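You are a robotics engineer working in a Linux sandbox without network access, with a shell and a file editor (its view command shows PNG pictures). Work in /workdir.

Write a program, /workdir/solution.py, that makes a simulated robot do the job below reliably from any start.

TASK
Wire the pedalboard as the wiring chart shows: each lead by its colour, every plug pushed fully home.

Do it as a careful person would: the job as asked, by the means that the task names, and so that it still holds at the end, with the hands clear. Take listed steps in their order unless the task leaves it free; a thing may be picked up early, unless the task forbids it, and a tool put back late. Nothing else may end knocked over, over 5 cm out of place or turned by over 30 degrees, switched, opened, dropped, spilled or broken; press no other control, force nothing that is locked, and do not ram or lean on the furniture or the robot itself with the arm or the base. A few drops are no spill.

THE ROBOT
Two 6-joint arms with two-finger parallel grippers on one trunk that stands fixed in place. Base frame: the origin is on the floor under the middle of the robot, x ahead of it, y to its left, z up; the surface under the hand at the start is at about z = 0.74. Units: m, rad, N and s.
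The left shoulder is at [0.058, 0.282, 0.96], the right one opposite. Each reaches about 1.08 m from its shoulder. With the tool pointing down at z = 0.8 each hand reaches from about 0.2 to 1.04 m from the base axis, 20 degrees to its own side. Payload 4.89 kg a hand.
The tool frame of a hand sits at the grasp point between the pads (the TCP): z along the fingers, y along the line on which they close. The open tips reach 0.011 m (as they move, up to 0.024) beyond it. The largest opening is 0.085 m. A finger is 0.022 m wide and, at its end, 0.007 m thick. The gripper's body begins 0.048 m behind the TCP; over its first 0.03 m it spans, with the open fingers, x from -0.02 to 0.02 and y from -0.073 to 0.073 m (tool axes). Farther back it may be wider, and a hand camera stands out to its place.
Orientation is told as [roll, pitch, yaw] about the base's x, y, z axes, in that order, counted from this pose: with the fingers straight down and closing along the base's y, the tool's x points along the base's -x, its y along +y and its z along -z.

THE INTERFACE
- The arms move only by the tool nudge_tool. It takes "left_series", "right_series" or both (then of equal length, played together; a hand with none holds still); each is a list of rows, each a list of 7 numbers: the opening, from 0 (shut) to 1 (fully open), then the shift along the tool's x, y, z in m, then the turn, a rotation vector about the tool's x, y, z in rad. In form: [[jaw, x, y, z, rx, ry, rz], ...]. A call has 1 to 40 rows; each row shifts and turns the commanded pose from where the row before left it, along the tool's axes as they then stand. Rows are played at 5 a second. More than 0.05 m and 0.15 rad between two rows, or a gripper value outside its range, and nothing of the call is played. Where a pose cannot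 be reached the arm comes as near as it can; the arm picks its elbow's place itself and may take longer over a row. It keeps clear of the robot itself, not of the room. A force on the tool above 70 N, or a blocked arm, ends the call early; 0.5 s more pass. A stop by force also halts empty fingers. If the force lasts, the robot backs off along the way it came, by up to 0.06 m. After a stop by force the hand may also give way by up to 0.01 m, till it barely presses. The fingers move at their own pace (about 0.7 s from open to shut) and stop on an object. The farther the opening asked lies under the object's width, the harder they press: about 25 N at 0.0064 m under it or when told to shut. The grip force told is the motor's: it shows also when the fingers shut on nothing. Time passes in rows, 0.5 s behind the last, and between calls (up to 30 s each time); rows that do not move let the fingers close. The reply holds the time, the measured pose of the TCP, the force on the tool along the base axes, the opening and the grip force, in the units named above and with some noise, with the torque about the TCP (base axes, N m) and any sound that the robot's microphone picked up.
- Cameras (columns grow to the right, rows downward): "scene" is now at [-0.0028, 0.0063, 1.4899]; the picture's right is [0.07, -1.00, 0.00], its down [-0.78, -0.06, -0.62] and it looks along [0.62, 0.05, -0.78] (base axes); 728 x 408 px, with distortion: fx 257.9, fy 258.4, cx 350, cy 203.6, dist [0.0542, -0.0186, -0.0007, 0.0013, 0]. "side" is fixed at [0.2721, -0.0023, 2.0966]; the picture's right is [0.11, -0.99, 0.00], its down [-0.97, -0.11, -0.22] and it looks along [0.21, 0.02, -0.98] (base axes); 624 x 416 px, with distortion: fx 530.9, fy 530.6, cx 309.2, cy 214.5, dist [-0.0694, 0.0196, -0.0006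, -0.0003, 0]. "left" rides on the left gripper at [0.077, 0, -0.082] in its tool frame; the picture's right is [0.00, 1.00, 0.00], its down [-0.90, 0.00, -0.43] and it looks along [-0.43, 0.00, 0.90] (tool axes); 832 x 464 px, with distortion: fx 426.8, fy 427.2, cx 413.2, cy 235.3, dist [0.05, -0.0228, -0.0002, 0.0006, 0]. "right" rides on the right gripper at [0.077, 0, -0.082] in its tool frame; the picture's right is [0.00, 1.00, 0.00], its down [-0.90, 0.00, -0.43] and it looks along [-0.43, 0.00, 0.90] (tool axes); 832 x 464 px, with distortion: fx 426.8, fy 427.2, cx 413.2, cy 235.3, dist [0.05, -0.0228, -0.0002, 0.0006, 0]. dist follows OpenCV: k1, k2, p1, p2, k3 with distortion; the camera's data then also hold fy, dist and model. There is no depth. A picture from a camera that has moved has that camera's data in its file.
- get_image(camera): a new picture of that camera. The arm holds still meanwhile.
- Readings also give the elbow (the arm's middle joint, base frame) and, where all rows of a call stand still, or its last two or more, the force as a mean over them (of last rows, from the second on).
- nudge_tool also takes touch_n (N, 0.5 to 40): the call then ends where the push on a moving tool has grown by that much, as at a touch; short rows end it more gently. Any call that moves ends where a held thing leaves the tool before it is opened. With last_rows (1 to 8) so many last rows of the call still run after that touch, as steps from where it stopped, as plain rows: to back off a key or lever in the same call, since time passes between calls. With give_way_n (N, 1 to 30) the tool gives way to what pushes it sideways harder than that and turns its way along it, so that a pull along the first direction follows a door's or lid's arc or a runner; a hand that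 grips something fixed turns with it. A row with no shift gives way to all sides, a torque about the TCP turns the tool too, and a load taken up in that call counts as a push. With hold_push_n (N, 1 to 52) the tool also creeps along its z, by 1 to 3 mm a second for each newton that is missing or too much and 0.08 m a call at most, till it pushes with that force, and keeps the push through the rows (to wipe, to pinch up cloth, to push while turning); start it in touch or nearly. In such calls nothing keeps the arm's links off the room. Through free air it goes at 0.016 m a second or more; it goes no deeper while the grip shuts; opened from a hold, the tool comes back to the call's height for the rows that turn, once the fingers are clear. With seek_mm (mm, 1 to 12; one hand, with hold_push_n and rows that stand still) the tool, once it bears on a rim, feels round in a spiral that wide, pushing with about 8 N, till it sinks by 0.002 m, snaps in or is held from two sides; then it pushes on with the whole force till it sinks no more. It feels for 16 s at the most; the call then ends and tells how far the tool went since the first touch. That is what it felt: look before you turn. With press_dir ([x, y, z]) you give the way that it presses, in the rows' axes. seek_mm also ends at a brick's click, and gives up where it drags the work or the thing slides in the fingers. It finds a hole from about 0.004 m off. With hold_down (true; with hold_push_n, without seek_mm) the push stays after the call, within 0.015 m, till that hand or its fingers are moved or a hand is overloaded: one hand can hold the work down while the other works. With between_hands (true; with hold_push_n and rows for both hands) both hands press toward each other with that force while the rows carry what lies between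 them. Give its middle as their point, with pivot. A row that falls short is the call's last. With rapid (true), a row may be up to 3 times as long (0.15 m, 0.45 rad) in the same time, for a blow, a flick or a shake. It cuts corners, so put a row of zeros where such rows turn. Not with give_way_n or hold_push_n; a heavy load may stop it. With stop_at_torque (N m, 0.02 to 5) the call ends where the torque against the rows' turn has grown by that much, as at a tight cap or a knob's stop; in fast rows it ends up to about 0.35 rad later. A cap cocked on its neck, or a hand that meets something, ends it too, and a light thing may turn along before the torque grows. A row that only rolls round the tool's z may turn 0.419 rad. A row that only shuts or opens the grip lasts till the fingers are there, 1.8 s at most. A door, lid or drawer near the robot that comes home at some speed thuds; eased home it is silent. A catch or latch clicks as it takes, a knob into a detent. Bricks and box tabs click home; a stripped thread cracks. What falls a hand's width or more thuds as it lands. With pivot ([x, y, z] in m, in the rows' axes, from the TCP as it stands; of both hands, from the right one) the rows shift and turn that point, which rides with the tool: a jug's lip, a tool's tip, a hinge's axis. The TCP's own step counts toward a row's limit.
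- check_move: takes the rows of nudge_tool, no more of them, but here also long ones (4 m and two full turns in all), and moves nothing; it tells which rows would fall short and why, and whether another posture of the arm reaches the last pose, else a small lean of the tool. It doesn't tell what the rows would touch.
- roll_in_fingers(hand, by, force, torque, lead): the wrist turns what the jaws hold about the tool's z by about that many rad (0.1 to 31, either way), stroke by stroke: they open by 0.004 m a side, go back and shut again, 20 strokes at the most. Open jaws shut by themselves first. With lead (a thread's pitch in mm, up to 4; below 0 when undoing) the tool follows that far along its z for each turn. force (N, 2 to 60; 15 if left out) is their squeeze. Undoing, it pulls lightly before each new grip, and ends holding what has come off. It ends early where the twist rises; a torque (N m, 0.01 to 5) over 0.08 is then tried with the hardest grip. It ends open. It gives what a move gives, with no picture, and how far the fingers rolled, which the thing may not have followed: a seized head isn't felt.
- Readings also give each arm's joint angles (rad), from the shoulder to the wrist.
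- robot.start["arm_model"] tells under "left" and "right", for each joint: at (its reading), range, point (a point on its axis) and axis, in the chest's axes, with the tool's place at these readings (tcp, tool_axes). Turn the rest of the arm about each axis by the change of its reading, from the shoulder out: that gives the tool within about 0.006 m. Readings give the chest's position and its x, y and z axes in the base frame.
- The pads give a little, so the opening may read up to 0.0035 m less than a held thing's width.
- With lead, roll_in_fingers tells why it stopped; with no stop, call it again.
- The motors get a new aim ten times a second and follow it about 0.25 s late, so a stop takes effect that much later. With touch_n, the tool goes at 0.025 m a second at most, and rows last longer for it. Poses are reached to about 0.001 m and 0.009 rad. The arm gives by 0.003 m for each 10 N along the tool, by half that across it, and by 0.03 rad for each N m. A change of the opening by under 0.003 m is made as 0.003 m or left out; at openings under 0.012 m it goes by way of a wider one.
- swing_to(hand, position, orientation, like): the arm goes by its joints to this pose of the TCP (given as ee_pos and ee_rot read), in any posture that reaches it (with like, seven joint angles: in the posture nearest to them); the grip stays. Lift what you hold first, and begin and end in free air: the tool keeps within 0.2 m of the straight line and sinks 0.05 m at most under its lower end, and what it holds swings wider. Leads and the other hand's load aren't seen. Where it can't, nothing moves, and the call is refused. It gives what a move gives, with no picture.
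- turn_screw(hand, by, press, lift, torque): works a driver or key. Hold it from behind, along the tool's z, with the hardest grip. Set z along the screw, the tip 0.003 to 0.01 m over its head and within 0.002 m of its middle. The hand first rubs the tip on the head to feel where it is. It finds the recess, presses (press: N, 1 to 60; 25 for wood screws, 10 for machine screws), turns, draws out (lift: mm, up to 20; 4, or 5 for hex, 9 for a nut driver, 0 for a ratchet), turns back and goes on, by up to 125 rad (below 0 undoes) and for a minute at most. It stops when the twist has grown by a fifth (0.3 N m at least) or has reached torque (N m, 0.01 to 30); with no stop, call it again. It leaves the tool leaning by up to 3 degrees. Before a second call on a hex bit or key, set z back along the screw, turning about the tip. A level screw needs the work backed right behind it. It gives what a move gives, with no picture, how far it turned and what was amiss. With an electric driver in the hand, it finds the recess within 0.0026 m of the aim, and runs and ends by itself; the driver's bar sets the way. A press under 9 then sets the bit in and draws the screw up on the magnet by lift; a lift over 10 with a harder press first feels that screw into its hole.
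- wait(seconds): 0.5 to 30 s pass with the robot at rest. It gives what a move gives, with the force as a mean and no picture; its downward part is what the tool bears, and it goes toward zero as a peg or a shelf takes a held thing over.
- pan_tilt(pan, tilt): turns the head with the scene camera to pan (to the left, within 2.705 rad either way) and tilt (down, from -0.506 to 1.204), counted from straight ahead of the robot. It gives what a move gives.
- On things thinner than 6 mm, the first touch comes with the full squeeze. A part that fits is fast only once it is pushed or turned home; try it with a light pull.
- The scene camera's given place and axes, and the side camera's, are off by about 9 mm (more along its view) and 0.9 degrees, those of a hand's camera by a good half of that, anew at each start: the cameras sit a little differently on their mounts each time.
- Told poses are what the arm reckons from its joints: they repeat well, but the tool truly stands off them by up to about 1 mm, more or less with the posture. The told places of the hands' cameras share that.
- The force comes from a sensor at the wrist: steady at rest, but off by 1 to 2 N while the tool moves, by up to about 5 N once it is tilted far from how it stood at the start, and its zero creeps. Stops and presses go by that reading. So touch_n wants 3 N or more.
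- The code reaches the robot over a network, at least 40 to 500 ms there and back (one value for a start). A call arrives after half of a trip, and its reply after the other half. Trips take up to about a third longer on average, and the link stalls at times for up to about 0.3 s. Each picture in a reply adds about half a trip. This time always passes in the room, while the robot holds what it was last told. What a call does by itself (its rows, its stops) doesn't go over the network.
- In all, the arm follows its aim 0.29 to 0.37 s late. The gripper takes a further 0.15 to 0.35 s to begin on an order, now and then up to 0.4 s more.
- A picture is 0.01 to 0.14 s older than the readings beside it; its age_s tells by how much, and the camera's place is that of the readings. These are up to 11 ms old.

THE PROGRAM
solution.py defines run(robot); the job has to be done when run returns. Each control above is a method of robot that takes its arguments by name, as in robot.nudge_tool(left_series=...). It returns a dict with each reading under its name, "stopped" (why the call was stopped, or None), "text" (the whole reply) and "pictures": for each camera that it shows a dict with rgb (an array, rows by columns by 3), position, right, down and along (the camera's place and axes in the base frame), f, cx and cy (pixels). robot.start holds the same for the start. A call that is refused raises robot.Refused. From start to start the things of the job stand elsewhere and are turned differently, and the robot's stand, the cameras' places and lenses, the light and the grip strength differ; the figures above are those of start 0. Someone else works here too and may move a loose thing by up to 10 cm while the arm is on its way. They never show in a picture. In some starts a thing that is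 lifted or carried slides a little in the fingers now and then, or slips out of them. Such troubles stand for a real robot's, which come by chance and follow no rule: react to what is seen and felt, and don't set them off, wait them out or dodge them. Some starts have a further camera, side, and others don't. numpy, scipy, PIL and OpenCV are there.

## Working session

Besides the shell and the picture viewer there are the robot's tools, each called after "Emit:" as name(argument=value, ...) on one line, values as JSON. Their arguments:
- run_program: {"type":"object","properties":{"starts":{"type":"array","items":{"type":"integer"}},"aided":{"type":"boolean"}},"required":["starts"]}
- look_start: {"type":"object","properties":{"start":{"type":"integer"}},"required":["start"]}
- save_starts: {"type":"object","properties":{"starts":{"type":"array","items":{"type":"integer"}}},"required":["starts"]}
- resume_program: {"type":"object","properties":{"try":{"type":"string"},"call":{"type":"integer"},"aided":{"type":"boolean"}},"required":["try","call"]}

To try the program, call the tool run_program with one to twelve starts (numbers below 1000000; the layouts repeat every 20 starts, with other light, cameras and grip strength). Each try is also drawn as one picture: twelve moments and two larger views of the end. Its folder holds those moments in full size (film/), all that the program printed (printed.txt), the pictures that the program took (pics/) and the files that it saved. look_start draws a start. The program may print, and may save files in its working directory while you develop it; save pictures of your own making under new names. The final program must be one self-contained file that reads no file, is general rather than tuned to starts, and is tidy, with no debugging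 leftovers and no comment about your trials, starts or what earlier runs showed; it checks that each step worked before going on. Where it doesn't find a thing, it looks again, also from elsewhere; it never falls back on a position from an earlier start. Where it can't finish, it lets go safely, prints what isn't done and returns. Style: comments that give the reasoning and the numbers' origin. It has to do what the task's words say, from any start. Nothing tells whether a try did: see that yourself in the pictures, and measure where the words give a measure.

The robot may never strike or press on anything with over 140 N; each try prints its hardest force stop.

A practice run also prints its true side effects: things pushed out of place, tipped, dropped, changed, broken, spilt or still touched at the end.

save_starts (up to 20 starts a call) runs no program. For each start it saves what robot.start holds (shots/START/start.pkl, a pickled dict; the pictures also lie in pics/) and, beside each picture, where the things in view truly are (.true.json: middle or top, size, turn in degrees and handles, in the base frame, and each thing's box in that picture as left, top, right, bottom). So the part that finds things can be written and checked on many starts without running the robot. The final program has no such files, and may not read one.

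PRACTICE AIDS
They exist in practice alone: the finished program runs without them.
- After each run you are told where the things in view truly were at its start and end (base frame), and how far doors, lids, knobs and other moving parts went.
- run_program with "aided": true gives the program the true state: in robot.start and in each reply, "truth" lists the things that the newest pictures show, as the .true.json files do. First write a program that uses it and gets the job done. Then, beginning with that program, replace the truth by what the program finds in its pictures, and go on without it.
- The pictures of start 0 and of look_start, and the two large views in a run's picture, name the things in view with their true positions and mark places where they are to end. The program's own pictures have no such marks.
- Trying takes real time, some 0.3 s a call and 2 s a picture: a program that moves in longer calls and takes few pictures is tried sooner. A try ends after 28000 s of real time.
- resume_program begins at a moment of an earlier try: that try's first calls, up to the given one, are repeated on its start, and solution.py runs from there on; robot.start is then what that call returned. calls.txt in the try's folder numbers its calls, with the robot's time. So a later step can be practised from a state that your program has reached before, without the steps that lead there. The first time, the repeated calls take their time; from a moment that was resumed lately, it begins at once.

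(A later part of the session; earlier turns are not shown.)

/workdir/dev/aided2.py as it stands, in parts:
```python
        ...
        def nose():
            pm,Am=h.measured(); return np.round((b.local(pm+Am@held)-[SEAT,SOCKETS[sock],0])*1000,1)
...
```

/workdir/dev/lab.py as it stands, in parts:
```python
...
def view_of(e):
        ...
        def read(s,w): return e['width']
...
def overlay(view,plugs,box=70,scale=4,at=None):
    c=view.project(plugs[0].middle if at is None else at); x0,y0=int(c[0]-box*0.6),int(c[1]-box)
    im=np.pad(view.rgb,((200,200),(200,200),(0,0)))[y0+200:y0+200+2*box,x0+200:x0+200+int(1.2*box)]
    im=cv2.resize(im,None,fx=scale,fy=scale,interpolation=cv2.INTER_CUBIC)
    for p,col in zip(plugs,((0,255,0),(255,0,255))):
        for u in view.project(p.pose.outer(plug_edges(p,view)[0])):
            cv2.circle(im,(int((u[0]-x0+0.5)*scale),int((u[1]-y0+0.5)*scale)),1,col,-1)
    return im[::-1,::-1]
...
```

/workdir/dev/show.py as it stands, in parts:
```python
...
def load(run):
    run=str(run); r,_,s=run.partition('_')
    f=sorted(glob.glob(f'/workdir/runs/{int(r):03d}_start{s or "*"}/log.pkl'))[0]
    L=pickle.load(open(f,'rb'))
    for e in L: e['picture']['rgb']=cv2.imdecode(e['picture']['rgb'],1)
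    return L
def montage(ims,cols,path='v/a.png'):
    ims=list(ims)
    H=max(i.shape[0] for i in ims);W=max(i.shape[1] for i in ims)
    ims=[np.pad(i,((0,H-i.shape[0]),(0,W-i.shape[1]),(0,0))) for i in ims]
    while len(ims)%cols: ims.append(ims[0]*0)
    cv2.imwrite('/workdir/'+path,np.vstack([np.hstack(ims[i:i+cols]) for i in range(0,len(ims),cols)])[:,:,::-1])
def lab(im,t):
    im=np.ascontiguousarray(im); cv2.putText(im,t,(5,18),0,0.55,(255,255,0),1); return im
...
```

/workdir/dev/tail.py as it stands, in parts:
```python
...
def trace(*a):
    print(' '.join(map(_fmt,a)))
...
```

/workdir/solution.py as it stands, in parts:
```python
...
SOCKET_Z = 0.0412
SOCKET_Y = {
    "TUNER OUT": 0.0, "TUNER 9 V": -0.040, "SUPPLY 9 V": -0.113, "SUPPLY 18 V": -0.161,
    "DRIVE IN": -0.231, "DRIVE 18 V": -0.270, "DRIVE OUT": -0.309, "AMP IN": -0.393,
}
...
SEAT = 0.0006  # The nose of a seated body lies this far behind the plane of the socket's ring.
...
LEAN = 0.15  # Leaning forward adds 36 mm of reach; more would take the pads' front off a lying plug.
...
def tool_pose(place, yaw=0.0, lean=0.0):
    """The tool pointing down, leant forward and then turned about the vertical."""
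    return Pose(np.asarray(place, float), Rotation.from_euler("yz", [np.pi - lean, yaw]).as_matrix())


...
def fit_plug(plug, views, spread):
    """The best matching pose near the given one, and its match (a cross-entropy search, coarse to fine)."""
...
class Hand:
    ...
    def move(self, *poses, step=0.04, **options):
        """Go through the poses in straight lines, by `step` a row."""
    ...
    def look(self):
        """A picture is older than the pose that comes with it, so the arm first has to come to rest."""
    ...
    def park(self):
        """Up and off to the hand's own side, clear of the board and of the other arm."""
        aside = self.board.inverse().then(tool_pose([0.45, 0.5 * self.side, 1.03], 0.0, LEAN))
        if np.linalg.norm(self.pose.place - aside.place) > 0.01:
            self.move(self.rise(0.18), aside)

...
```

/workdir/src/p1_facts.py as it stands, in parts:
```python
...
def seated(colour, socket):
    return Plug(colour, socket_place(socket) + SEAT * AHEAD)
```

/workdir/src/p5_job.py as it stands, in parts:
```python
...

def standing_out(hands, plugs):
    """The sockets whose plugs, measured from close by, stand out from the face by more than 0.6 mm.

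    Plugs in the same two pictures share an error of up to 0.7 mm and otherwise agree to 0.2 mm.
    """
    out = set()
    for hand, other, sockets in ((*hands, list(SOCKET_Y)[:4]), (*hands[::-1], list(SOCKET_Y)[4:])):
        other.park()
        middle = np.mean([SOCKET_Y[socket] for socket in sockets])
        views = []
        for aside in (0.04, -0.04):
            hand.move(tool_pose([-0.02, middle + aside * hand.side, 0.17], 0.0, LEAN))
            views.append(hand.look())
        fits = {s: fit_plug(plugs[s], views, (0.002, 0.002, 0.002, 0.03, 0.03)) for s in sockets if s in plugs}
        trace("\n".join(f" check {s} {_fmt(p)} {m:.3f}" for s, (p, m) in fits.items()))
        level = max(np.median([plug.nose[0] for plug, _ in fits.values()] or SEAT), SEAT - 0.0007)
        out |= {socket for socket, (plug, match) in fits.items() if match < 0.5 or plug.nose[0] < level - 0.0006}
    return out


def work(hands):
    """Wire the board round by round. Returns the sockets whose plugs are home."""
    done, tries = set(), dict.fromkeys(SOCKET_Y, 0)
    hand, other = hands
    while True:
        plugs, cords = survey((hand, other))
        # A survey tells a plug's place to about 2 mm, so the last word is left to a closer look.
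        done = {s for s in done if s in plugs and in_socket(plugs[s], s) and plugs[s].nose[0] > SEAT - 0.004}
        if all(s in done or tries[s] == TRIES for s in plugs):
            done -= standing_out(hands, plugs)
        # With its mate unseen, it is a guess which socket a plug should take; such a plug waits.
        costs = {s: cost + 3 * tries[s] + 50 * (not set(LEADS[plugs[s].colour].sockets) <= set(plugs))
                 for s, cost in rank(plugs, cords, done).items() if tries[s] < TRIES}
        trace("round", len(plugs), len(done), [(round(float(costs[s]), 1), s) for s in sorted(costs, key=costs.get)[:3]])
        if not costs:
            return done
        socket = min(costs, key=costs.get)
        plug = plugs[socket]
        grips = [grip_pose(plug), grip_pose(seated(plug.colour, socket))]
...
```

```bash
cd /workdir; cat src/p3_plan.py src/p4_hand.py; cat build.py; cat dev/lab.py; ls dev
```

```text
# ---------------------------------------------------------------- planning

def grip_pose(plug, back=GRIP_BACK):
    """The tool's pose for holding a body `back` behind its nose, with the fingertips just off the bench."""
    tool = tool_pose(plug.behind(back), plug.yaw, LEAN + plug.tilt)
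    return tool.shifted(-tool.axes[:, 2] * (TIP + 0.002 - plug.kind.radius))


def grip_poses(plug):
    """The usual grip, and two that leave the nose's surroundings alone."""
    return [grip_pose(plug, back) for back in np.linspace(GRIP_BACK, plug.kind.body, 3)]


def clearance(tool, gap, points):
    """The least distance from the points to the gripper and its camera, the space between the fingers included."""
    x, y, z = tool.inner(points).reshape(-1, 3).T
    half_x = np.interp(z, [-0.05, -0.035, -0.015], [0.02, 0.013, 0.011])
    half_y = gap / 2 + np.interp(z, [-0.07, -0.024, -0.017, 0.016, 0.018], [0.054, 0.030, 0.0135, 0.0135, 0.007])
    gripper = np.max([np.abs(x) - half_x, np.abs(y) - half_y, z - TIP - 0.004], axis=0)
    camera = np.max([np.abs(x - 0.06) - 0.05, np.abs(y) - 0.035, z + 0.055], axis=0)
    return float(np.minimum(gripper, camera).min(initial=1.0))


def surface(plug):
    """Points on the two sides and on the top of a plug, and on the stiff first bit of its cord."""
    axis = plug.behind(np.linspace(-plug.kind.pin, plug.kind.body + BOOT + 0.01, 18))
    body = plug.behind(np.linspace(0, plug.kind.body, 8))
    return np.vstack([axis] + [body + plug.pose.axes @ way * plug.kind.radius for way in (LEFT, -LEFT, UP)])


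@lru_cache(None)
def board_surface():
    """Points on the front of the plank and the pedals, and on the level of the knobs, which are 15 mm high."""
    ys = np.arange(PLANK_RIGHT, PLANK_LEFT, 0.008)
    face = grid(np.zeros(3), UP, np.arange(0.0, 0.08, 0.008), LEFT, ys)
    knobs = grid(0.093 * UP, AHEAD, np.arange(0.02, 0.13, 0.02), LEFT, ys)
    return np.vstack([face.reshape(-1, 3), knobs.reshape(-1, 3)])


def rooms(tool, gap, rigid, soft):
    """The clearance of a grip from rigid things, from lying cords and from hanging ones."""
    lying = soft[:, 2] < 0.016  # The shut fingers sweep aside what is higher than a lying plug.
    return np.array([clearance(tool, gap, points) for points in (rigid, soft[lying], soft[~lying])])


def crowding(room):
    """A cost for each row of `rooms`: rigid things forbid a grip, lying cords spoil some, hanging ones few."""
    return np.exp(-np.maximum(room, -0.004) / 0.004) @ [10, 4, 1]


def cord_track(plug, cord, length):
    """Places a centimetre apart along the first `length` of a plug's cord, followed through its lead's points."""
    track, way = [plug.tail], plug.axis
    for _ in range(round(length / 0.01)):
        near = cord[np.linalg.norm(cord - (track[-1] - 0.01 * way), axis=1) < 0.008]
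        if not len(near):
            break
        track.append(near.mean(axis=0))
        way = unit(way + unit(track[-2] - track[-1]))
    return np.array(track)


def beyond(plug, cord, length=0.1):
    """The points of a plug's own lead, less the plug and its track. Carved shapes come out 18 mm high and 10 wide."""
    own = np.vstack([plug.behind(np.linspace(0, plug.kind.body + BOOT, 12)), cord_track(plug, cord, length)])
    return cord[cdist(cord * [1, 1, 0.6], own * [1, 1, 0.6]).min(axis=1) > 0.012]


def mates(plug, plugs):
    """The other plug of the same lead, if it is known."""
    return [other for other in plugs if other.colour == plug.colour and other is not plug]


def obstacles(plug, plugs, cords, length=0.1):
    """The rigid points and the cord points that a hand has to mind when it goes for a plug."""
    rigid = [surface(other) for other in plugs if other is not plug] + [board_surface()]
    soft = [beyond(plug, points, length) if colour == plug.colour else points for colour, points in cords.items()]
    return np.vstack(rigid), np.vstack(soft)


def withdrawal(plug, soft):
    """How far a plug must be drawn back along itself before it can rise without lifting a cord by its pin."""
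    x, y, z = plug.pose.inner(soft).T
    over = (np.abs(y) < 0.006) & (z > 0.004) & (x > -0.005) & (x < plug.kind.pin + 0.004)
    return plug.kind.pin + 0.006 - x[over].min() if over.any() else 0.0


def way_down(over, points, toward):
    """Where the shut fingers best come down, to slide from there to the pose `over` and part the cords.

    Of equally free places the nearest is taken, and rather one on the side to which the plug will go.
    """
    def merit(offset):
        free = min(clearance(over.shifted(offset), 0.0, points), 0.005)
        return free - 0.04 * np.linalg.norm(offset) + 0.02 * offset @ toward

    points = points[np.linalg.norm(points - over.place, axis=1) < 0.12]
    span = np.arange(-0.036, 0.037, 0.004)
    return over.shifted(max(grid(np.zeros(3), AHEAD, span, LEFT, span).reshape(-1, 3), key=merit))


def likely_cord(one, other):
    """How a cord will run between two plugs: a Bezier curve of its length that sags by 3 cm."""
    t = np.linspace(0, 1, 70)[:, None]
    for handle in np.arange(0.02, 0.3, 0.01):
        cord = ((1 - t) ** 3 * one.tail + 3 * t * (1 - t) ** 2 * (one.tail - handle * one.axis)
                + 3 * t ** 2 * (1 - t) * (other.tail - handle * other.axis) + t ** 3 * other.tail)
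        if np.linalg.norm(np.diff(cord, axis=0), axis=1).sum() >= CORD_LENGTH:
            break
    cord[:, 2] = np.maximum(cord[:, 2] - 0.03 * np.sin(np.pi * t[:, 0]) ** 2, CORD_RADIUS)
    return cord


def in_socket(plug, socket):
    """Whether the plug's pin is in that socket, however far."""
    off = plug.nose - socket_place(socket)
    return np.hypot(*off[1:]) < 0.01 and off[0] > -plug.kind.pin - 0.002 and plug.axis[0] > 0.8


def assign(plugs):
    """Give each plug its socket: the one it is in, else left to left, which keeps a cord from crossing itself."""
    goals = {}
    for colour, lead in LEADS.items():
        free = sorted((p for p in plugs if p.colour == colour), key=lambda p: -p.middle[1])
        for socket in lead.sockets:
            goals.update({socket: plug for plug in free if in_socket(plug, socket)})
        free = [plug for plug in free if plug not in goals.values()]
        empty = [socket for socket in lead.sockets if socket not in goals]
        if len(free) == 1:
            empty.sort(key=lambda socket: abs(SOCKET_Y[socket] - free[0].nose[1]))
        goals.update(zip(empty, free))
    return goals


def crossing(socket, mate_socket, mate):
    """How far a plug's way to its socket takes it past its mate, less 3 cm. That would twist the lead."""
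    side = np.sign(SOCKET_Y[socket] - SOCKET_Y[mate_socket])
    return max(0.0, side * (mate.middle[1] - SOCKET_Y[socket]) + 0.03)


@lru_cache(None)
def loop_outline(colour):
    left, right = (seated(colour, socket) for socket in LEADS[colour].sockets)
    return np.float32(np.vstack([left.nose, likely_cord(left, right), right.nose])[:, :2])


def hooking(plug, socket, colour):
    """How far a plug that lies within a wired lead's loop would drag that loop on the way to its socket."""
    inside = cv2.pointPolygonTest(loop_outline(colour), tuple(plug.middle[:2]), True)
    left, right = (SOCKET_Y[end] for end in LEADS[colour].sockets)
    return np.clip(1 + inside / 0.025, 0, 1) * max(0.0, SOCKET_Y[socket] - left, right - SOCKET_Y[socket])


def rank(plugs, cords, done):
    """For each open socket, the least cost of the remaining work if it is filled next.

    A seated plug and its hanging cord keep the fingers from what lies below them, so all orders are
    weighed by the room that they leave for each grip, and by how they drag and tangle the leads.
    """
    @lru_cache(None)
    def lead_after(colour, filled):
        sockets = [s for s in LEADS[colour].sockets if s in plugs]
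        ends = {s: seated(colour, s) if s in filled - done else plugs[s] for s in sockets}
        if filled <= done or len(ends) < 2:
            return ends, cords[colour], 0.0
        drag = 0.0
        for loose in set(sockets) - filled:
            pull = (ends[min(filled)].tail - ends[loose].tail) * [1, 1, 0]
            drag = max(0.0, np.linalg.norm(pull) - 0.24)  # The stiff cord spans this much without pulling.
            ends[loose] = Plug(colour, ends[loose].nose + drag * unit(pull), ends[loose].yaw)
        return ends, likely_cord(*ends.values()), drag

    @lru_cache(None)
    def room(socket, own_filled, colour, filled):
        plug = lead_after(plugs[socket].colour, own_filled)[0][socket]
        ends, cord, _ = lead_after(colour, filled)
        rigid = np.vstack([surface(other) for other in ends.values() if other is not plug] + [board_surface()])
        soft = beyond(plug, cord) if colour == plug.colour else cord
        return [rooms(tool, 2 * plug.kind.radius + PLAY, rigid, soft) for tool in grip_poses(plug)]

    def step(socket, filled):
        parts = {colour: filled & set(lead.sockets) for colour, lead in LEADS.items()}
        own = plugs[socket].colour
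        ends = lead_after(own, parts[own])[0]
        least = np.min([room(socket, parts[own], colour, part) for colour, part in parts.items()], axis=0)
        drag = lead_after(own, parts[own] | {socket})[2]
        tangle = sum(hooking(ends[socket], socket, colour) for colour, part in parts.items() if len(part) == 2)
        tangle += sum(crossing(socket, other, mate) for other, mate in ends.items() if other != socket)
        half_wired = sum(len(part) == 1 for colour, part in parts.items() if colour != own)
        cost = crowding(least).min() + 10 * drag + 80 * tangle + 0.2 * half_wired
        return cost * 0.93 ** len(filled - done)  # What is seen now counts for more than what is foreseen.

    @lru_cache(None)
    def rest(filled):
        return min((step(s, filled) + rest(filled | {s}) for s in plugs if s not in filled), default=0.0)

    done = frozenset(done)
    return {socket: step(socket, done) + rest(done | {socket}) for socket in plugs if socket not in done}


def spot_costs(plug, plugs, cords, yaw, shifts):
    """A cost for each place to which a shift takes the plug: it should be roomy, near and in its cord's reach."""
    rigid, soft = obstacles(plug, plugs, cords)

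    def cost(spot):
        pull = sum(max(0.0, np.linalg.norm(spot.tail - mate.tail) - 0.22) for mate in mates(plug, plugs))
        astray = max(0.0, abs(spot.middle[0] + 0.125) - 0.065)  # Too near the pedals or the bench's edge.
        room = rooms(grip_pose(spot), 2 * plug.kind.radius + PLAY, rigid, soft)
        return crowding(room - 0.005) + 10 * np.linalg.norm(spot.nose - plug.nose) + 200 * (pull + astray)

    return np.array([cost(Plug(plug.colour, [*(plug.nose + shift)[:2], plug.kind.radius], yaw)) for shift in shifts])


def plan_pull(plug, plugs, cords):
    """How to draw a plug clear by its cord: the tool's pose at the pinch, the pull, and the points to mind."""
    track = cord_track(plug, cords[plug.colour], 0.18)
    rigid, soft = obstacles(plug, plugs, cords, 0.18)
    points = np.vstack([rigid, soft])
    holds = [tool_pose([x, y, TIP + max(z - 0.008, 0.0)], np.arctan2(way[1] * np.sign(way[0]), abs(way[0])))
             for (x, y, z), way in zip(track[1:-1], track[:-2] - track[2:])]
    if not holds:
        raise Setback("the cord is not to be seen")
    costs = [crowding(rooms(hold, 2 * CORD_RADIUS + PLAY, rigid, soft)) + 0.2 * i for i, hold in enumerate(holds)]
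    hold, at = holds[np.argmin(costs)], np.argmin(costs) + 1
    pulls = np.array([-length * turn_z(plug.yaw + turn) @ AHEAD
                      for length in np.arange(0.05, 0.14, 0.02) for turn in np.arange(-1.8, 1.9, 0.3)])
    for mate in mates(plug, plugs):  # The rest of the cord has to stay slack.
        spans = np.linalg.norm(track[at] + pulls - mate.tail, axis=1)
        pulls = pulls[spans <= max(CORD_LENGTH - 0.01 * at - 0.02, spans.min())]

    def sweep(pull):
        """How far the fingers would drag another cord along."""
        met = [clearance(hold.shifted(part * pull + PULL_Z * UP), 0.0, points) < 0 for part in np.linspace(0.2, 1, 9)]
        return np.maximum.accumulate(met).mean() * np.linalg.norm(pull)

    # About 6 cm of the stiff cord go along with the fingers; the rest trails behind.
    trail = (track[max(at - 6, 0)] - plug.tail) * [1, 1, 0]
    shifts = unit(trail + pulls) * np.maximum(np.linalg.norm(trail + pulls, axis=1) - np.linalg.norm(trail), 0)[:, None]
    best = np.argmin(spot_costs(plug, plugs, cords, plug.yaw, shifts) + [150 * sweep(pull) for pull in pulls])
    trace(" pull", at, costs[at - 1], pulls[best] * 1000, shifts[best] * 1000, sweep(pulls[best]))
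    return hold, pulls[best], points


# ---------------------------------------------------------------- the hands

class Hand:
    """One arm, moved in the board's frame as its own camera and joints reckon it."""

    def __init__(self, robot, name):
        self.robot, self.name = robot, name
        self.side = 1 if name == "left" else -1
        self.reply = robot.start
        self.board, self.mount = Pose(BENCH_Z * UP, np.eye(3)), np.zeros(6)  # Until `calibrate` knows better.
        self.gap = FULL_GAP
        self.snapped = False

    def read(self, what):
        return np.array(self.reply[f"{self.name}_{what}"])

    @property
    def pose(self):
        axes = Rotation.from_euler("xyz", self.read("ee_rot")).as_matrix() @ tool_pose(UP).axes
        return self.board.inverse().then(Pose(self.read("ee_pos"), axes))

    @property
    def push(self):
        """The force with which the tool presses toward the pedals."""
        return -float(self.read("wrist_force") @ self.board.axes[:, 0])

    def play(self, rows, **options):
        """Play rows of shift and turn. Returns whether they ran to their end."""
        rows = [[self.gap / FULL_GAP, *map(float, row)] for row in rows]
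        for first in range(0, len(rows), 40):
            self.reply = self.robot.nudge_tool(**{f"{self.name}_series": rows[first:first + 40]}, **options)
            self.snapped |= "snap" in self.reply["text"]
            if self.reply["stopped"]:
                return False
        return True

    def move(self, *poses, step=0.04, **options):
        """Go through the poses in straight lines, by `step` a row."""
        rows, start = [], self.pose
        for pose in poses:
            shift, turn = start.inverse().then(pose)
            turn = Rotation.from_matrix(turn).as_rotvec()
            count = int(np.ceil(max(np.linalg.norm(shift) / step, np.linalg.norm(turn) / 0.12, 1)))
            rows += [np.r_[Rotation.from_rotvec(-turn * i / count).apply(shift), turn] / count for i in range(count)]
            start = pose
        return self.play(rows, **options)

    def shift(self, by, **options):
        return self.move(self.pose.shifted(by), **options)

    def go(self, *poses, **options):
        """Like move, but it has to arrive: an arm at the end of its reach falls short without a stop."""
        free = self.move(*poses, **options)
        if np.linalg.norm(self.pose.place - poses[-1].place) > 0.005:
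            trace("  short", (self.pose.place - poses[-1].place) * 1000, self.pose.place * 1000, self.reply["stopped"])
            raise Setback(f"the {self.name} hand " + ("cannot reach there" if free else "was held back"))

    def settle(self, pose, lever=np.zeros(3)):
        """Work off the joints' dead band of about 1 mm, for the point `lever` of the tool's frame."""
        for _ in range(4):
            error = pose.outer(lever) - self.pose.outer(lever)
            if np.linalg.norm(error) < 0.0004:
                break
            self.shift(error)

    def grip(self, gap):
        self.gap = gap
        self.play([np.zeros(6)])
        return float(self.read("grip_width"))

    def look(self):
        """A picture is older than the pose that comes with it, so the arm first has to come to rest."""
        self.reply = self.robot.wait(seconds=0.5)
        view = View(self.robot.get_image(camera=self.name)["pictures"][self.name], self.board, self.mount)
        inside = float(self.read("grip_width")) / 2
        for outline in FINGER_OUTLINES:
            for side in (-1, 1):
                view.hide(self.pose.outer([(x, side * (inside + y), z) for x in (-0.013, 0.013) for y, z in outline]))
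        return view

    def rise(self, height=0.13):
        """Straight up till the fingertips clear the pedals."""
        return self.pose.shifted(max(0.0, height - self.pose.place[2]) * UP)

    def park(self):
        """Up and off to the hand's own side, clear of the board and of the other arm."""
        aside = self.board.inverse().then(tool_pose([0.45, 0.5 * self.side, 1.03], 0.0, LEAN))
        if np.linalg.norm(self.pose.place - aside.place) > 0.01:
            self.move(self.rise(0.18), aside)

    def stretch(self, tool):
        """The distance from the shoulder's upright axis to the wrist, 0.24 m behind the TCP (arm model)."""
        wrist = self.board.outer(tool.outer([0.0, 0.0, -0.24]))
        return np.hypot(wrist[0] - 0.06, wrist[1] - 0.42 * self.side)

    def calibrate(self, board, aside):
        """Refine the board's pose and fit the camera's mount to the empty sockets, seen from five sides.

        Returns whether at least three of the pictures agree to half a pixel.
        """
        self.board, self.mount, self.gap = board, np.zeros(6), FULL_GAP
        sightings = []
        for back, across, height, yaw, lean in ((0.13, 0.0, 0.13, 0.0, 0.55), (0.09, 0.09, 0.11, -0.5, 0.55),
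                                                (0.09, -0.09, 0.11, 0.5, 0.55), (0.04, 0.0, 0.13, 0.0, 0.15),
                                                (0.05, 0.08 * self.side, 0.09, 0.0, 0.45)):
            self.move(tool_pose([-back, MIDDLE + aside * self.side + across, height], yaw, lean))
            picture = self.look().picture
            found = socket_pixels(picture, self.board, self.mount, rough=not sightings)
            if len(found) >= (2 if sightings else 4):
                board, mount, error = adjust(sightings + [(picture, found)], self.board)
                trace("  sighted", len(found), error)
                if error < 0.5:
                    self.board, self.mount = board, mount
                    sightings.append((picture, found))
        return len(sightings) >= 3
import sys,glob
src=''.join(open(f).read() for f in sorted(glob.glob('/workdir/src/p*.py')))
if len(sys.argv)>1:
    src=src.replace('tries = set(),','tries = set(PRESET),')
    src+=open('/workdir/dev/tail.py').read()+open(f'/workdir/dev/{sys.argv[1]}.py').read()
else:
    src='\n'.join(l for l in src.split('\n') if not l.strip().startswith(('trace(','DEBUG')))
compile(src,'solution.py','exec'); open('/workdir/solution.py','w').write(src)
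import sys,glob; sys.path.insert(0,'/workdir/dev')
from show import load,montage,lab
for f in sorted(glob.glob('/workdir/src/p[1-4]*.py')): exec(compile(open(f).read(),f,'exec'))
np.set_printoptions(precision=1,suppress=True,linewidth=200)
def trace(*a): pass
def view_of(e):
    v=View(e['picture'],Pose(*e['board']),e['mount'])
    class H(Hand):
        pose=Pose(*e['tool'])
        def __init__(s): s.name=e['hand']; s.board=Pose(*e['board']); s.mount=e['mount']; s.robot=s
        def get_image(s,camera): return {'pictures':{camera:e['picture']}}
        def wait(s,seconds): return {}
        def read(s,w): return e['width']
    return H().look()
def true_board(L):
    b=np.mean([e['board'][0] for e in L[12:]],axis=0)
    return Pose(np.array([round(b[0]-0.002,2)+0.002+0.0003,round(b[1],2),0.74]),np.eye(3))
def true_plugs(truth,B):
    out=[]
    for t in truth or []:
        if not t['name'].endswith(' plug'): continue
        c=t['name'].split()[0]; k=LEADS[c].kind
        p=Plug(c,B.inner(t['centre']),np.radians(t['yaw']+90),np.radians(t['tilt']-90))
        out.append(Plug(c,p.behind(-(k.body+0.010-k.pin)/2),p.yaw,p.tilt))
    return out
def overlay(view,plugs,box=70,scale=4,at=None):
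    c=view.project(plugs[0].middle if at is None else at); x0,y0=int(c[0]-box*0.6),int(c[1]-box)
    im=np.pad(view.rgb,((200,200),(200,200),(0,0)))[y0+200:y0+200+2*box,x0+200:x0+200+int(1.2*box)]
    im=cv2.resize(im,None,fx=scale,fy=scale,interpolation=cv2.INTER_CUBIC)
    for p,col in zip(plugs,((0,255,0),(255,0,255))):
        for u in view.project(p.pose.outer(plug_edges(p,view)[0])):
            cv2.circle(im,(int((u[0]-x0+0.5)*scale),int((u[1]-y0+0.5)*scale)),1,col,-1)
    return im[::-1,::-1]
def diff(p,q):
    return np.r_[q.pose.inner(p.middle)*1000+[q.kind.body*500,0,0],np.degrees([(p.yaw-q.yaw+np.pi)%(2*np.pi)-np.pi,p.tilt-q.tilt])]
def topmap(plugs,cords):
    im=np.full((520,1120,3),90,np.uint8)
    px=lambda p:(int((MIDDLE+0.56-p[1])*1000),int((0.16-p[0])*1000))
    for c,col in dict(red=(255,40,40),yellow=(255,220,0),white=(255,255,255),blue=(60,120,255)).items():
        for p in cords[c][np.argsort(cords[c][:,2])]:
            cv2.circle(im,px(p),1,tuple(int(k*(0.55+min(p[2],0.045)*10)) for k in col),-1)
    for p in plugs: cv2.arrowedLine(im,px(p.tail),px(p.behind(-p.kind.pin)),(0,255,0),1)
    cv2.rectangle(im,px((0,PLANK_LEFT)),px((0.13,PLANK_RIGHT)),(0,0,0),1)
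    return im
def surveys(L):
    out=[];prev=False
    for e in L:
        if e['tag']=='survey':
            if not prev or (len(out[-1])>=6 and abs(e['tool'][0][0]+0.10)<0.025 and len(out[-1])%2==0): out.append([])
            out[-1].append(e)
        prev=e['tag']=='survey'
    return out
def shade(v): return np.where(v.hidden[...,None]>0,v.rgb//2+np.uint8([0,40,0]),v.rgb)[::-1,::-1]

def top(v,z=0.02):
    return v.sample(v.rgb,grid(z*UP,AHEAD,np.arange(0.03,-0.25,-0.001),LEFT,np.arange(0.07,-0.48,-0.001)))
def tops(L,idx=None,cols=3):
    S=surveys(L); ims=[]
    for i in (idx or range(len(S))):
        a,b=sorted(S[i][:2],key=lambda e:e['hand']); l,r=top(view_of(a)),top(view_of(b))
        ims.append(lab(np.hstack([l[:,:275],r[:,275:]]),str(i)))
    montage(ims,cols)
__pycache__
aided2.py
core.py
ends.py
full.py
geo0.py
lab.py
lib0.py
plan.py
rig.py
show.py
stats.py
t1.py
t2.py
t3.py
t4.py
t5.py
t6.py
tail.py
x1.py
x2.py
x3.py
```

```bash
cd /workdir; cat dev/show.py dev/tail.py dev/x3.py dev/full.py; cat > /tmp/a.py <<'E'
exec(open('/workdir/dev/lab.py').read())
L=load('20_28')
if isinstance(L,tuple): L=L[0]
print([e['tag'] for e in L][:40])
C=[e for e in L if e['tag']=='standing_out']
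print(len(C))
ims=[]
for e in C[2:4]+C[6:8]:
    v=view_of(e)
    p=seated('white','DRIVE 18 V')
    ims.append(overlay(v,[p],box=60,scale=5))
montage(ims,4)
E
python3 /tmp/a.py
```

```text
import pickle,cv2,numpy as np,sys,glob
def load(run):
    run=str(run); r,_,s=run.partition('_')
    f=sorted(glob.glob(f'/workdir/runs/{int(r):03d}_start{s or "*"}/log.pkl'))[0]
    L=pickle.load(open(f,'rb'))
    for e in L: e['picture']['rgb']=cv2.imdecode(e['picture']['rgb'],1)
    return L
def montage(ims,cols,path='v/a.png'):
    ims=list(ims)
    H=max(i.shape[0] for i in ims);W=max(i.shape[1] for i in ims)
    ims=[np.pad(i,((0,H-i.shape[0]),(0,W-i.shape[1]),(0,0))) for i in ims]
    while len(ims)%cols: ims.append(ims[0]*0)
    cv2.imwrite('/workdir/'+path,np.vstack([np.hstack(ims[i:i+cols]) for i in range(0,len(ims),cols)])[:,:,::-1])
def lab(im,t):
    im=np.ascontiguousarray(im); cv2.putText(im,t,(5,18),0,0.55,(255,255,0),1); return im
if __name__=='__main__':
    L=load(sys.argv[1])
    if len(sys.argv)==2: print(' '.join(f"{i}:{e['tag']}/{e['hand'][0]}" for i,e in enumerate(L)))
    else: montage([lab(L[int(i)]['picture']['rgb'][::-1,::-1],i+' '+L[int(i)]['tag']) for i in sys.argv[2:]],2)

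# ======== dev only
import pickle
np.set_printoptions(precision=1,suppress=True,linewidth=250)
LOG=[]; STATE={}; PRESET=[]
def _fmt(a):
    if isinstance(a,Hand): return '%s@%.0f'%(a.name[0],a.reply['time'])
    if isinstance(a,Plug): return '%s%s y%.1f t%.1f'%(a.colour[0],a.nose*1000,np.degrees(a.yaw),np.degrees(a.tilt))
    if isinstance(a,(float,np.floating)): return '%.4g'%a
    return str(a)
def trace(*a):
    print(' '.join(map(_fmt,a)))
_look=Hand.look
def _logged(self):
    import sys
    class Spy:
        def wait(s,**k): return robot.wait(**k)
        def get_image(s,**k):
            s.q=robot.get_image(**k); return s.q
    robot=self.robot; self.robot=spy=Spy()
    try: v=_look(self)
    finally: self.robot=robot
    p=dict(v.picture); p['rgb']=cv2.imencode('.png',v.rgb)[1]
    STATE[self.name]=(tuple(self.board),self.mount); STATE['truth']=spy.q.get('truth')
    LOG.append(dict(tag=sys._getframe(1).f_code.co_name,hand=self.name,picture=p,truth=spy.q.get('truth'),mount=self.mount,board=tuple(self.board),tool=tuple(self.pose),width=float(self.read('grip_width')),time=self.reply['time']))
    return v
Hand.look=_logged
def save():
    pickle.dump(LOG,open('log.pkl','wb')); pickle.dump(STATE,open('state.pkl','wb'))
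def restore(robot,run):
    S=pickle.load(open(f'/workdir/runs/{run}/state.pkl','rb')); hands=[]
    for n in ('left','right'):
        h=Hand(robot,n); h.board=Pose(*S[n][0]); h.mount=S[n][1]; h.gap=float(h.read('grip_width')); hands.append(h)
    return hands
def heard(h): return [l[:40] for l in h.reply['text'].split('\n') if 'heard' in l]
import io,contextlib
def run(robot):
    hands=restore(robot,'019_start28'); PRESET.extend(SOCKET_Y); h=hands[1]
    buf=io.StringIO()
    try:
        with contextlib.redirect_stdout(buf):
            let_go(h,0.014)
            print(len(work(hands[::-1])))
    finally:
        save(); open('trace.txt','w').write(buf.getvalue())
        print('\n'.join(l[:130] for l in buf.getvalue().split('\n') if not l.startswith(('  matches','  rooms','  ready','  withdraw',' check','  ent'))))
import io,contextlib
_run=run
def run(robot):
    buf=io.StringIO()
    try:
        with contextlib.redirect_stdout(buf): _run(robot)
    finally:
        save(); open('trace.txt','w').write(buf.getvalue())
        print(' | '.join(l for l in buf.getvalue().split('\n') if (': ' in l and not l.startswith(' ')) or l.startswith(('All','The',' press',' pull','  caught')))[:600])
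['survey', 'survey', 'survey', 'survey', 'survey', 'survey', 'inspect', 'inspect', 'sight', 'survey', 'survey', 'survey', 'survey', 'survey', 'survey', 'standing_out', 'standing_out', 'standing_out', 'standing_out', 'inspect', 'inspect', 'survey', 'survey', 'survey', 'survey', 'survey', 'survey', 'standing_out', 'standing_out', 'standing_out', 'standing_out', 'inspect', 'inspect', 'survey', 'survey', 'survey', 'survey', 'survey', 'survey', 'standing_out']
48
```

View /workdir/v/a.png

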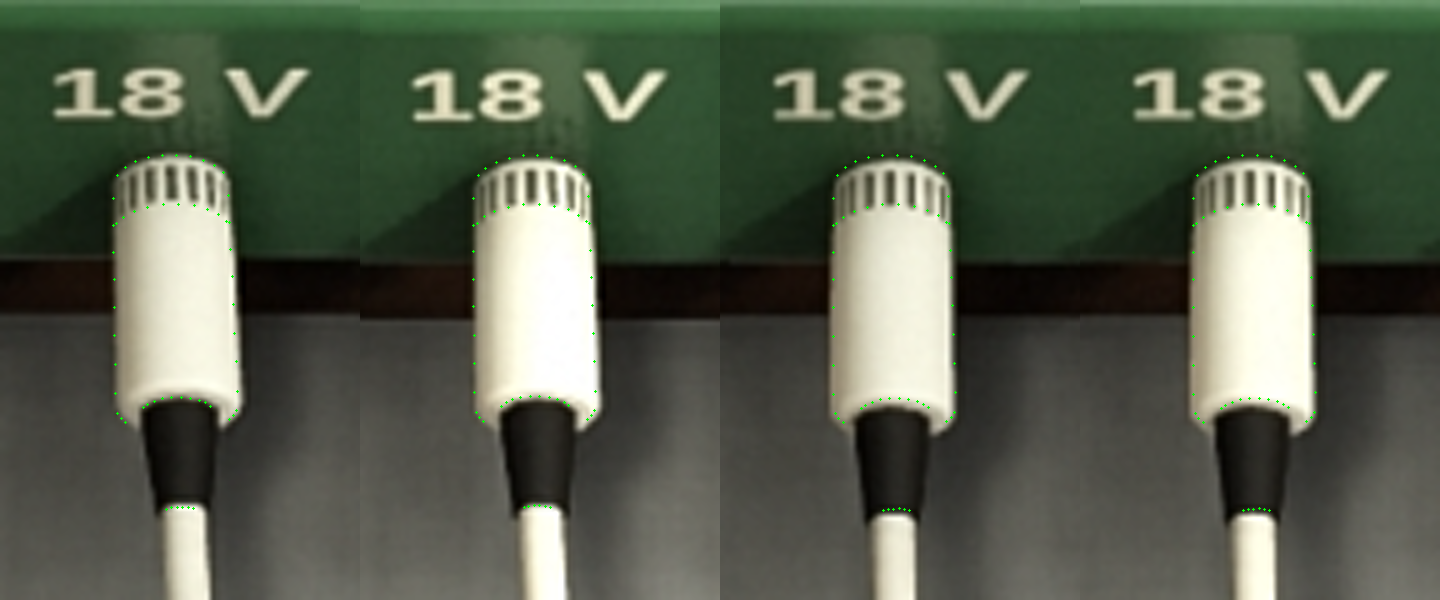

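```bash
cd /workdir; cat > /tmp/a.py <<'E'
import re,glob,numpy as np
np.set_printoptions(precision=2,suppress=True,linewidth=200)
R={}
for f in sorted(glob.glob('runs/0[12]*/trace.txt')):
    t=open(f).read()
    rows=re.findall(r' check (\w+ [\w ]+?) \w\[\s*(\S+)\s+(\S+)\s+(\S+)\s*\] y(\S+) t(\S+) (\S+)',t)
    for i in range(0,len(rows)-3,4):
        g=rows[i:i+4]
        x=np.array([float(r[1]) for r in g]); z=np.array([float(r[3]) for r in g])
        c=x+0.55*(z-41.2)
        for r,a,b in zip(g,x-np.median(x),c-np.median(c)):
            R.setdefault(r[0],[]).append((a,b,float(r[1])+0.55*(float(r[3])-41.2),f[5:16]))
for s,v in R.items():
    a=np.array([r[:3] for r in v if not r[3].startswith('020')])
    print(s,len(a),'raw',np.percentile(a[:,0],[0,5,50,95,100]),'ray',np.percentile(a[:,1],[0,5,50,95,100]),'abs',np.percentile(a[:,2],[0,5,50,95,100]))
for s,v in R.items():
    print(s,[(round(r[0],1),round(r[1],1),r[3]) for r in v if r[1]<-0.35 or r[0]<-0.6])
E
python3 /tmp/a.py
```

```text
TUNER OUT 46 raw [-0.35 -0.19  0.    0.15  0.15] ray [-0.29 -0.17 -0.02  0.1   0.17] abs [0.11 0.3  0.65 0.94 1.06]
TUNER 9 V 46 raw [-0.15 -0.1   0.    0.1   0.15] ray [-0.15 -0.12  0.    0.11  0.15] abs [0.2  0.45 0.68 0.98 1.  ]
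SUPPLY 9 V 46 raw [-0.15 -0.05  0.05  0.14  0.15] ray [-0.19 -0.11  0.05  0.2   0.3 ] abs [0.24 0.48 0.72 1.03 1.15]
SUPPLY 18 V 45 raw [-0.65 -0.24 -0.05  0.23  0.35] ray [-0.87 -0.22 -0.02  0.11  0.15] abs [-0.31  0.18  0.63  1.02  1.05]
DRIVE IN 46 raw [-0.45 -0.19 -0.05  0.24  0.7 ] ray [-0.2  -0.1  -0.01  0.15  0.73] abs [0.35 0.42 0.63 0.95 1.18]
DRIVE 18 V 45 raw [-1.   -0.42 -0.1  -0.01  0.05] ray [-1.24 -0.67 -0.26 -0.08 -0.05] abs [-0.91 -0.63  0.44  0.7   0.85]
DRIVE OUT 45 raw [-29.9   -0.69   0.05   0.1    0.15] ray [-48.35  -0.71   0.02   0.08   0.1 ] abs [-48.54  -0.01   0.71   0.93   1.15]
AMP IN 45 raw [-0.2   0.    0.15  0.49  0.8 ] ray [-0.08  0.02  0.25  0.49  0.96] abs [0.56 0.63 0.88 1.13 1.48]
TUNER OUT []
TUNER 9 V []
SUPPLY 9 V []
SUPPLY 18 V [(np.float64(-0.3), np.float64(-0.5), '016_start38'), (np.float64(-0.6), np.float64(-0.9), '019_start66')]
DRIVE IN []
DRIVE 18 V [(np.float64(-0.2), np.float64(-0.5), '011_start0/'), (np.float64(-0.0), np.float64(-0.4), '013_start14'), (np.float64(-0.2), np.float64(-0.4), '016_start15'), (np.float64(-0.7), np.float64(-0.7), '016_start32'), (np.float64(-0.4), np.float64(-0.7), '016_start32'), (np.float64(-1.0), np.float64(-1.2), '018_start32'), (np.float64(-0.2), np.float64(-0.4), '019_start22'), (np.float64(-0.3), np.float64(-0.5), '019_start32'), (np.float64(-0.3), np.float64(-0.5), '019_start52'), (np.float64(-1.1), np.float64(-0.3), '020_start28'), (np.float64(-1.2), np.float64(-0.5), '020_start28'), (np.float64(-0.7), np.float64(-0.5), '020_start28'), (np.float64(-1.4), np.float64(-0.3), '020_start28'), (np.float64(-1.5), np.float64(-0.6), '020_start28'), (np.float64(-0.8), np.float64(-0.4), '020_start28'), (np.float64(-1.4), np.float64(-0.8), '020_start28'), (np.float64(-1.2), np.float64(-0.6), '020_start28'),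 (np.float64(-0.8), np.float64(-0.6), '020_start28'), (np.float64(-1.0), np.float64(-0.5), '020_start28'), (np.float64(-1.5), np.float64(-0.7), '020_start28'), (np.float64(-1.6), np.float64(-0.4), '020_start28')]
DRIVE OUT [(np.float64(-0.8), np.float64(-0.8), '013_start15'), (np.float64(-29.9), np.float64(-48.4), '016_start32'), (np.float64(-29.6), np.float64(-48.0), '016_start32')]
AMP IN []
```

```bash
cd /workdir; cp -r src src_020; python3 - <<'E'
p='/workdir/src/p5_job.py'; s=open(p).read()
a=s.index('def standing_out'); b=s.index('def work(')
s=s[:a]+'''def standing_out(hands, plugs):
    """For each socket, how far its plug stands out from the face, measured from close by.

    Plugs in the same two pictures share an error of up to 0.7 mm and otherwise agree to about 0.3 mm.
    """
    out = {}
    for hand, other, sockets in ((*hands, list(SOCKET_Y)[:4]), (*hands[::-1], list(SOCKET_Y)[4:])):
        other.park()
        middle = np.mean([SOCKET_Y[socket] for socket in sockets])
        views, depths = [], {}
        for aside in (0.04, -0.04):
            hand.move(tool_pose([-0.02, middle + aside * hand.side, 0.17], 0.0, LEAN))
            views.append(hand.look())
        for socket in set(sockets) & set(plugs):
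            plug, match = fit_plug(plugs[socket], views, (0.002, 0.002, 0.002, 0.03, 0.03))
            ray = plug.nose - views[0].camera.place  # The fit errs along it, but the socket's height is known.
            depths[socket] = plug.nose[0] + (SOCKET_Z - plug.nose[2]) * ray[0] / ray[2] if match > 0.5 else -np.inf
            trace(" check", socket, plug, match, depths[socket] * 1000)
        level = max(np.median(list(depths.values()) or SEAT), SEAT - 0.0007)
        out.update({socket: level - depth for socket, depth in depths.items()})
    return out


'''+s[b:]
s=s.replace('''    done, tries = set(), dict.fromkeys(SOCKET_Y, 0)
''','''    done, tries = set(), dict.fromkeys(SOCKET_Y, 0)
    allowed = dict.fromkeys(SOCKET_Y, 0.0006)
''')
s=s.replace('''            done -= standing_out(hands, plugs)
''','''            for socket, out in standing_out(hands, plugs).items():
                if out > allowed[socket]:
                    done.discard(socket)
                    allowed[socket] = 0.001  # Glare can feign 0.8 mm, which no second press would mend.
''')
open(p,'w').write(s)
E
python3 build.py full; grep -n "PRESET" solution.py | head
```

```text
1094:    done, tries = set(PRESET), dict.fromkeys(SOCKET_Y, 0)
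1140:LOG=[]; STATE={}; PRESET=[]
```

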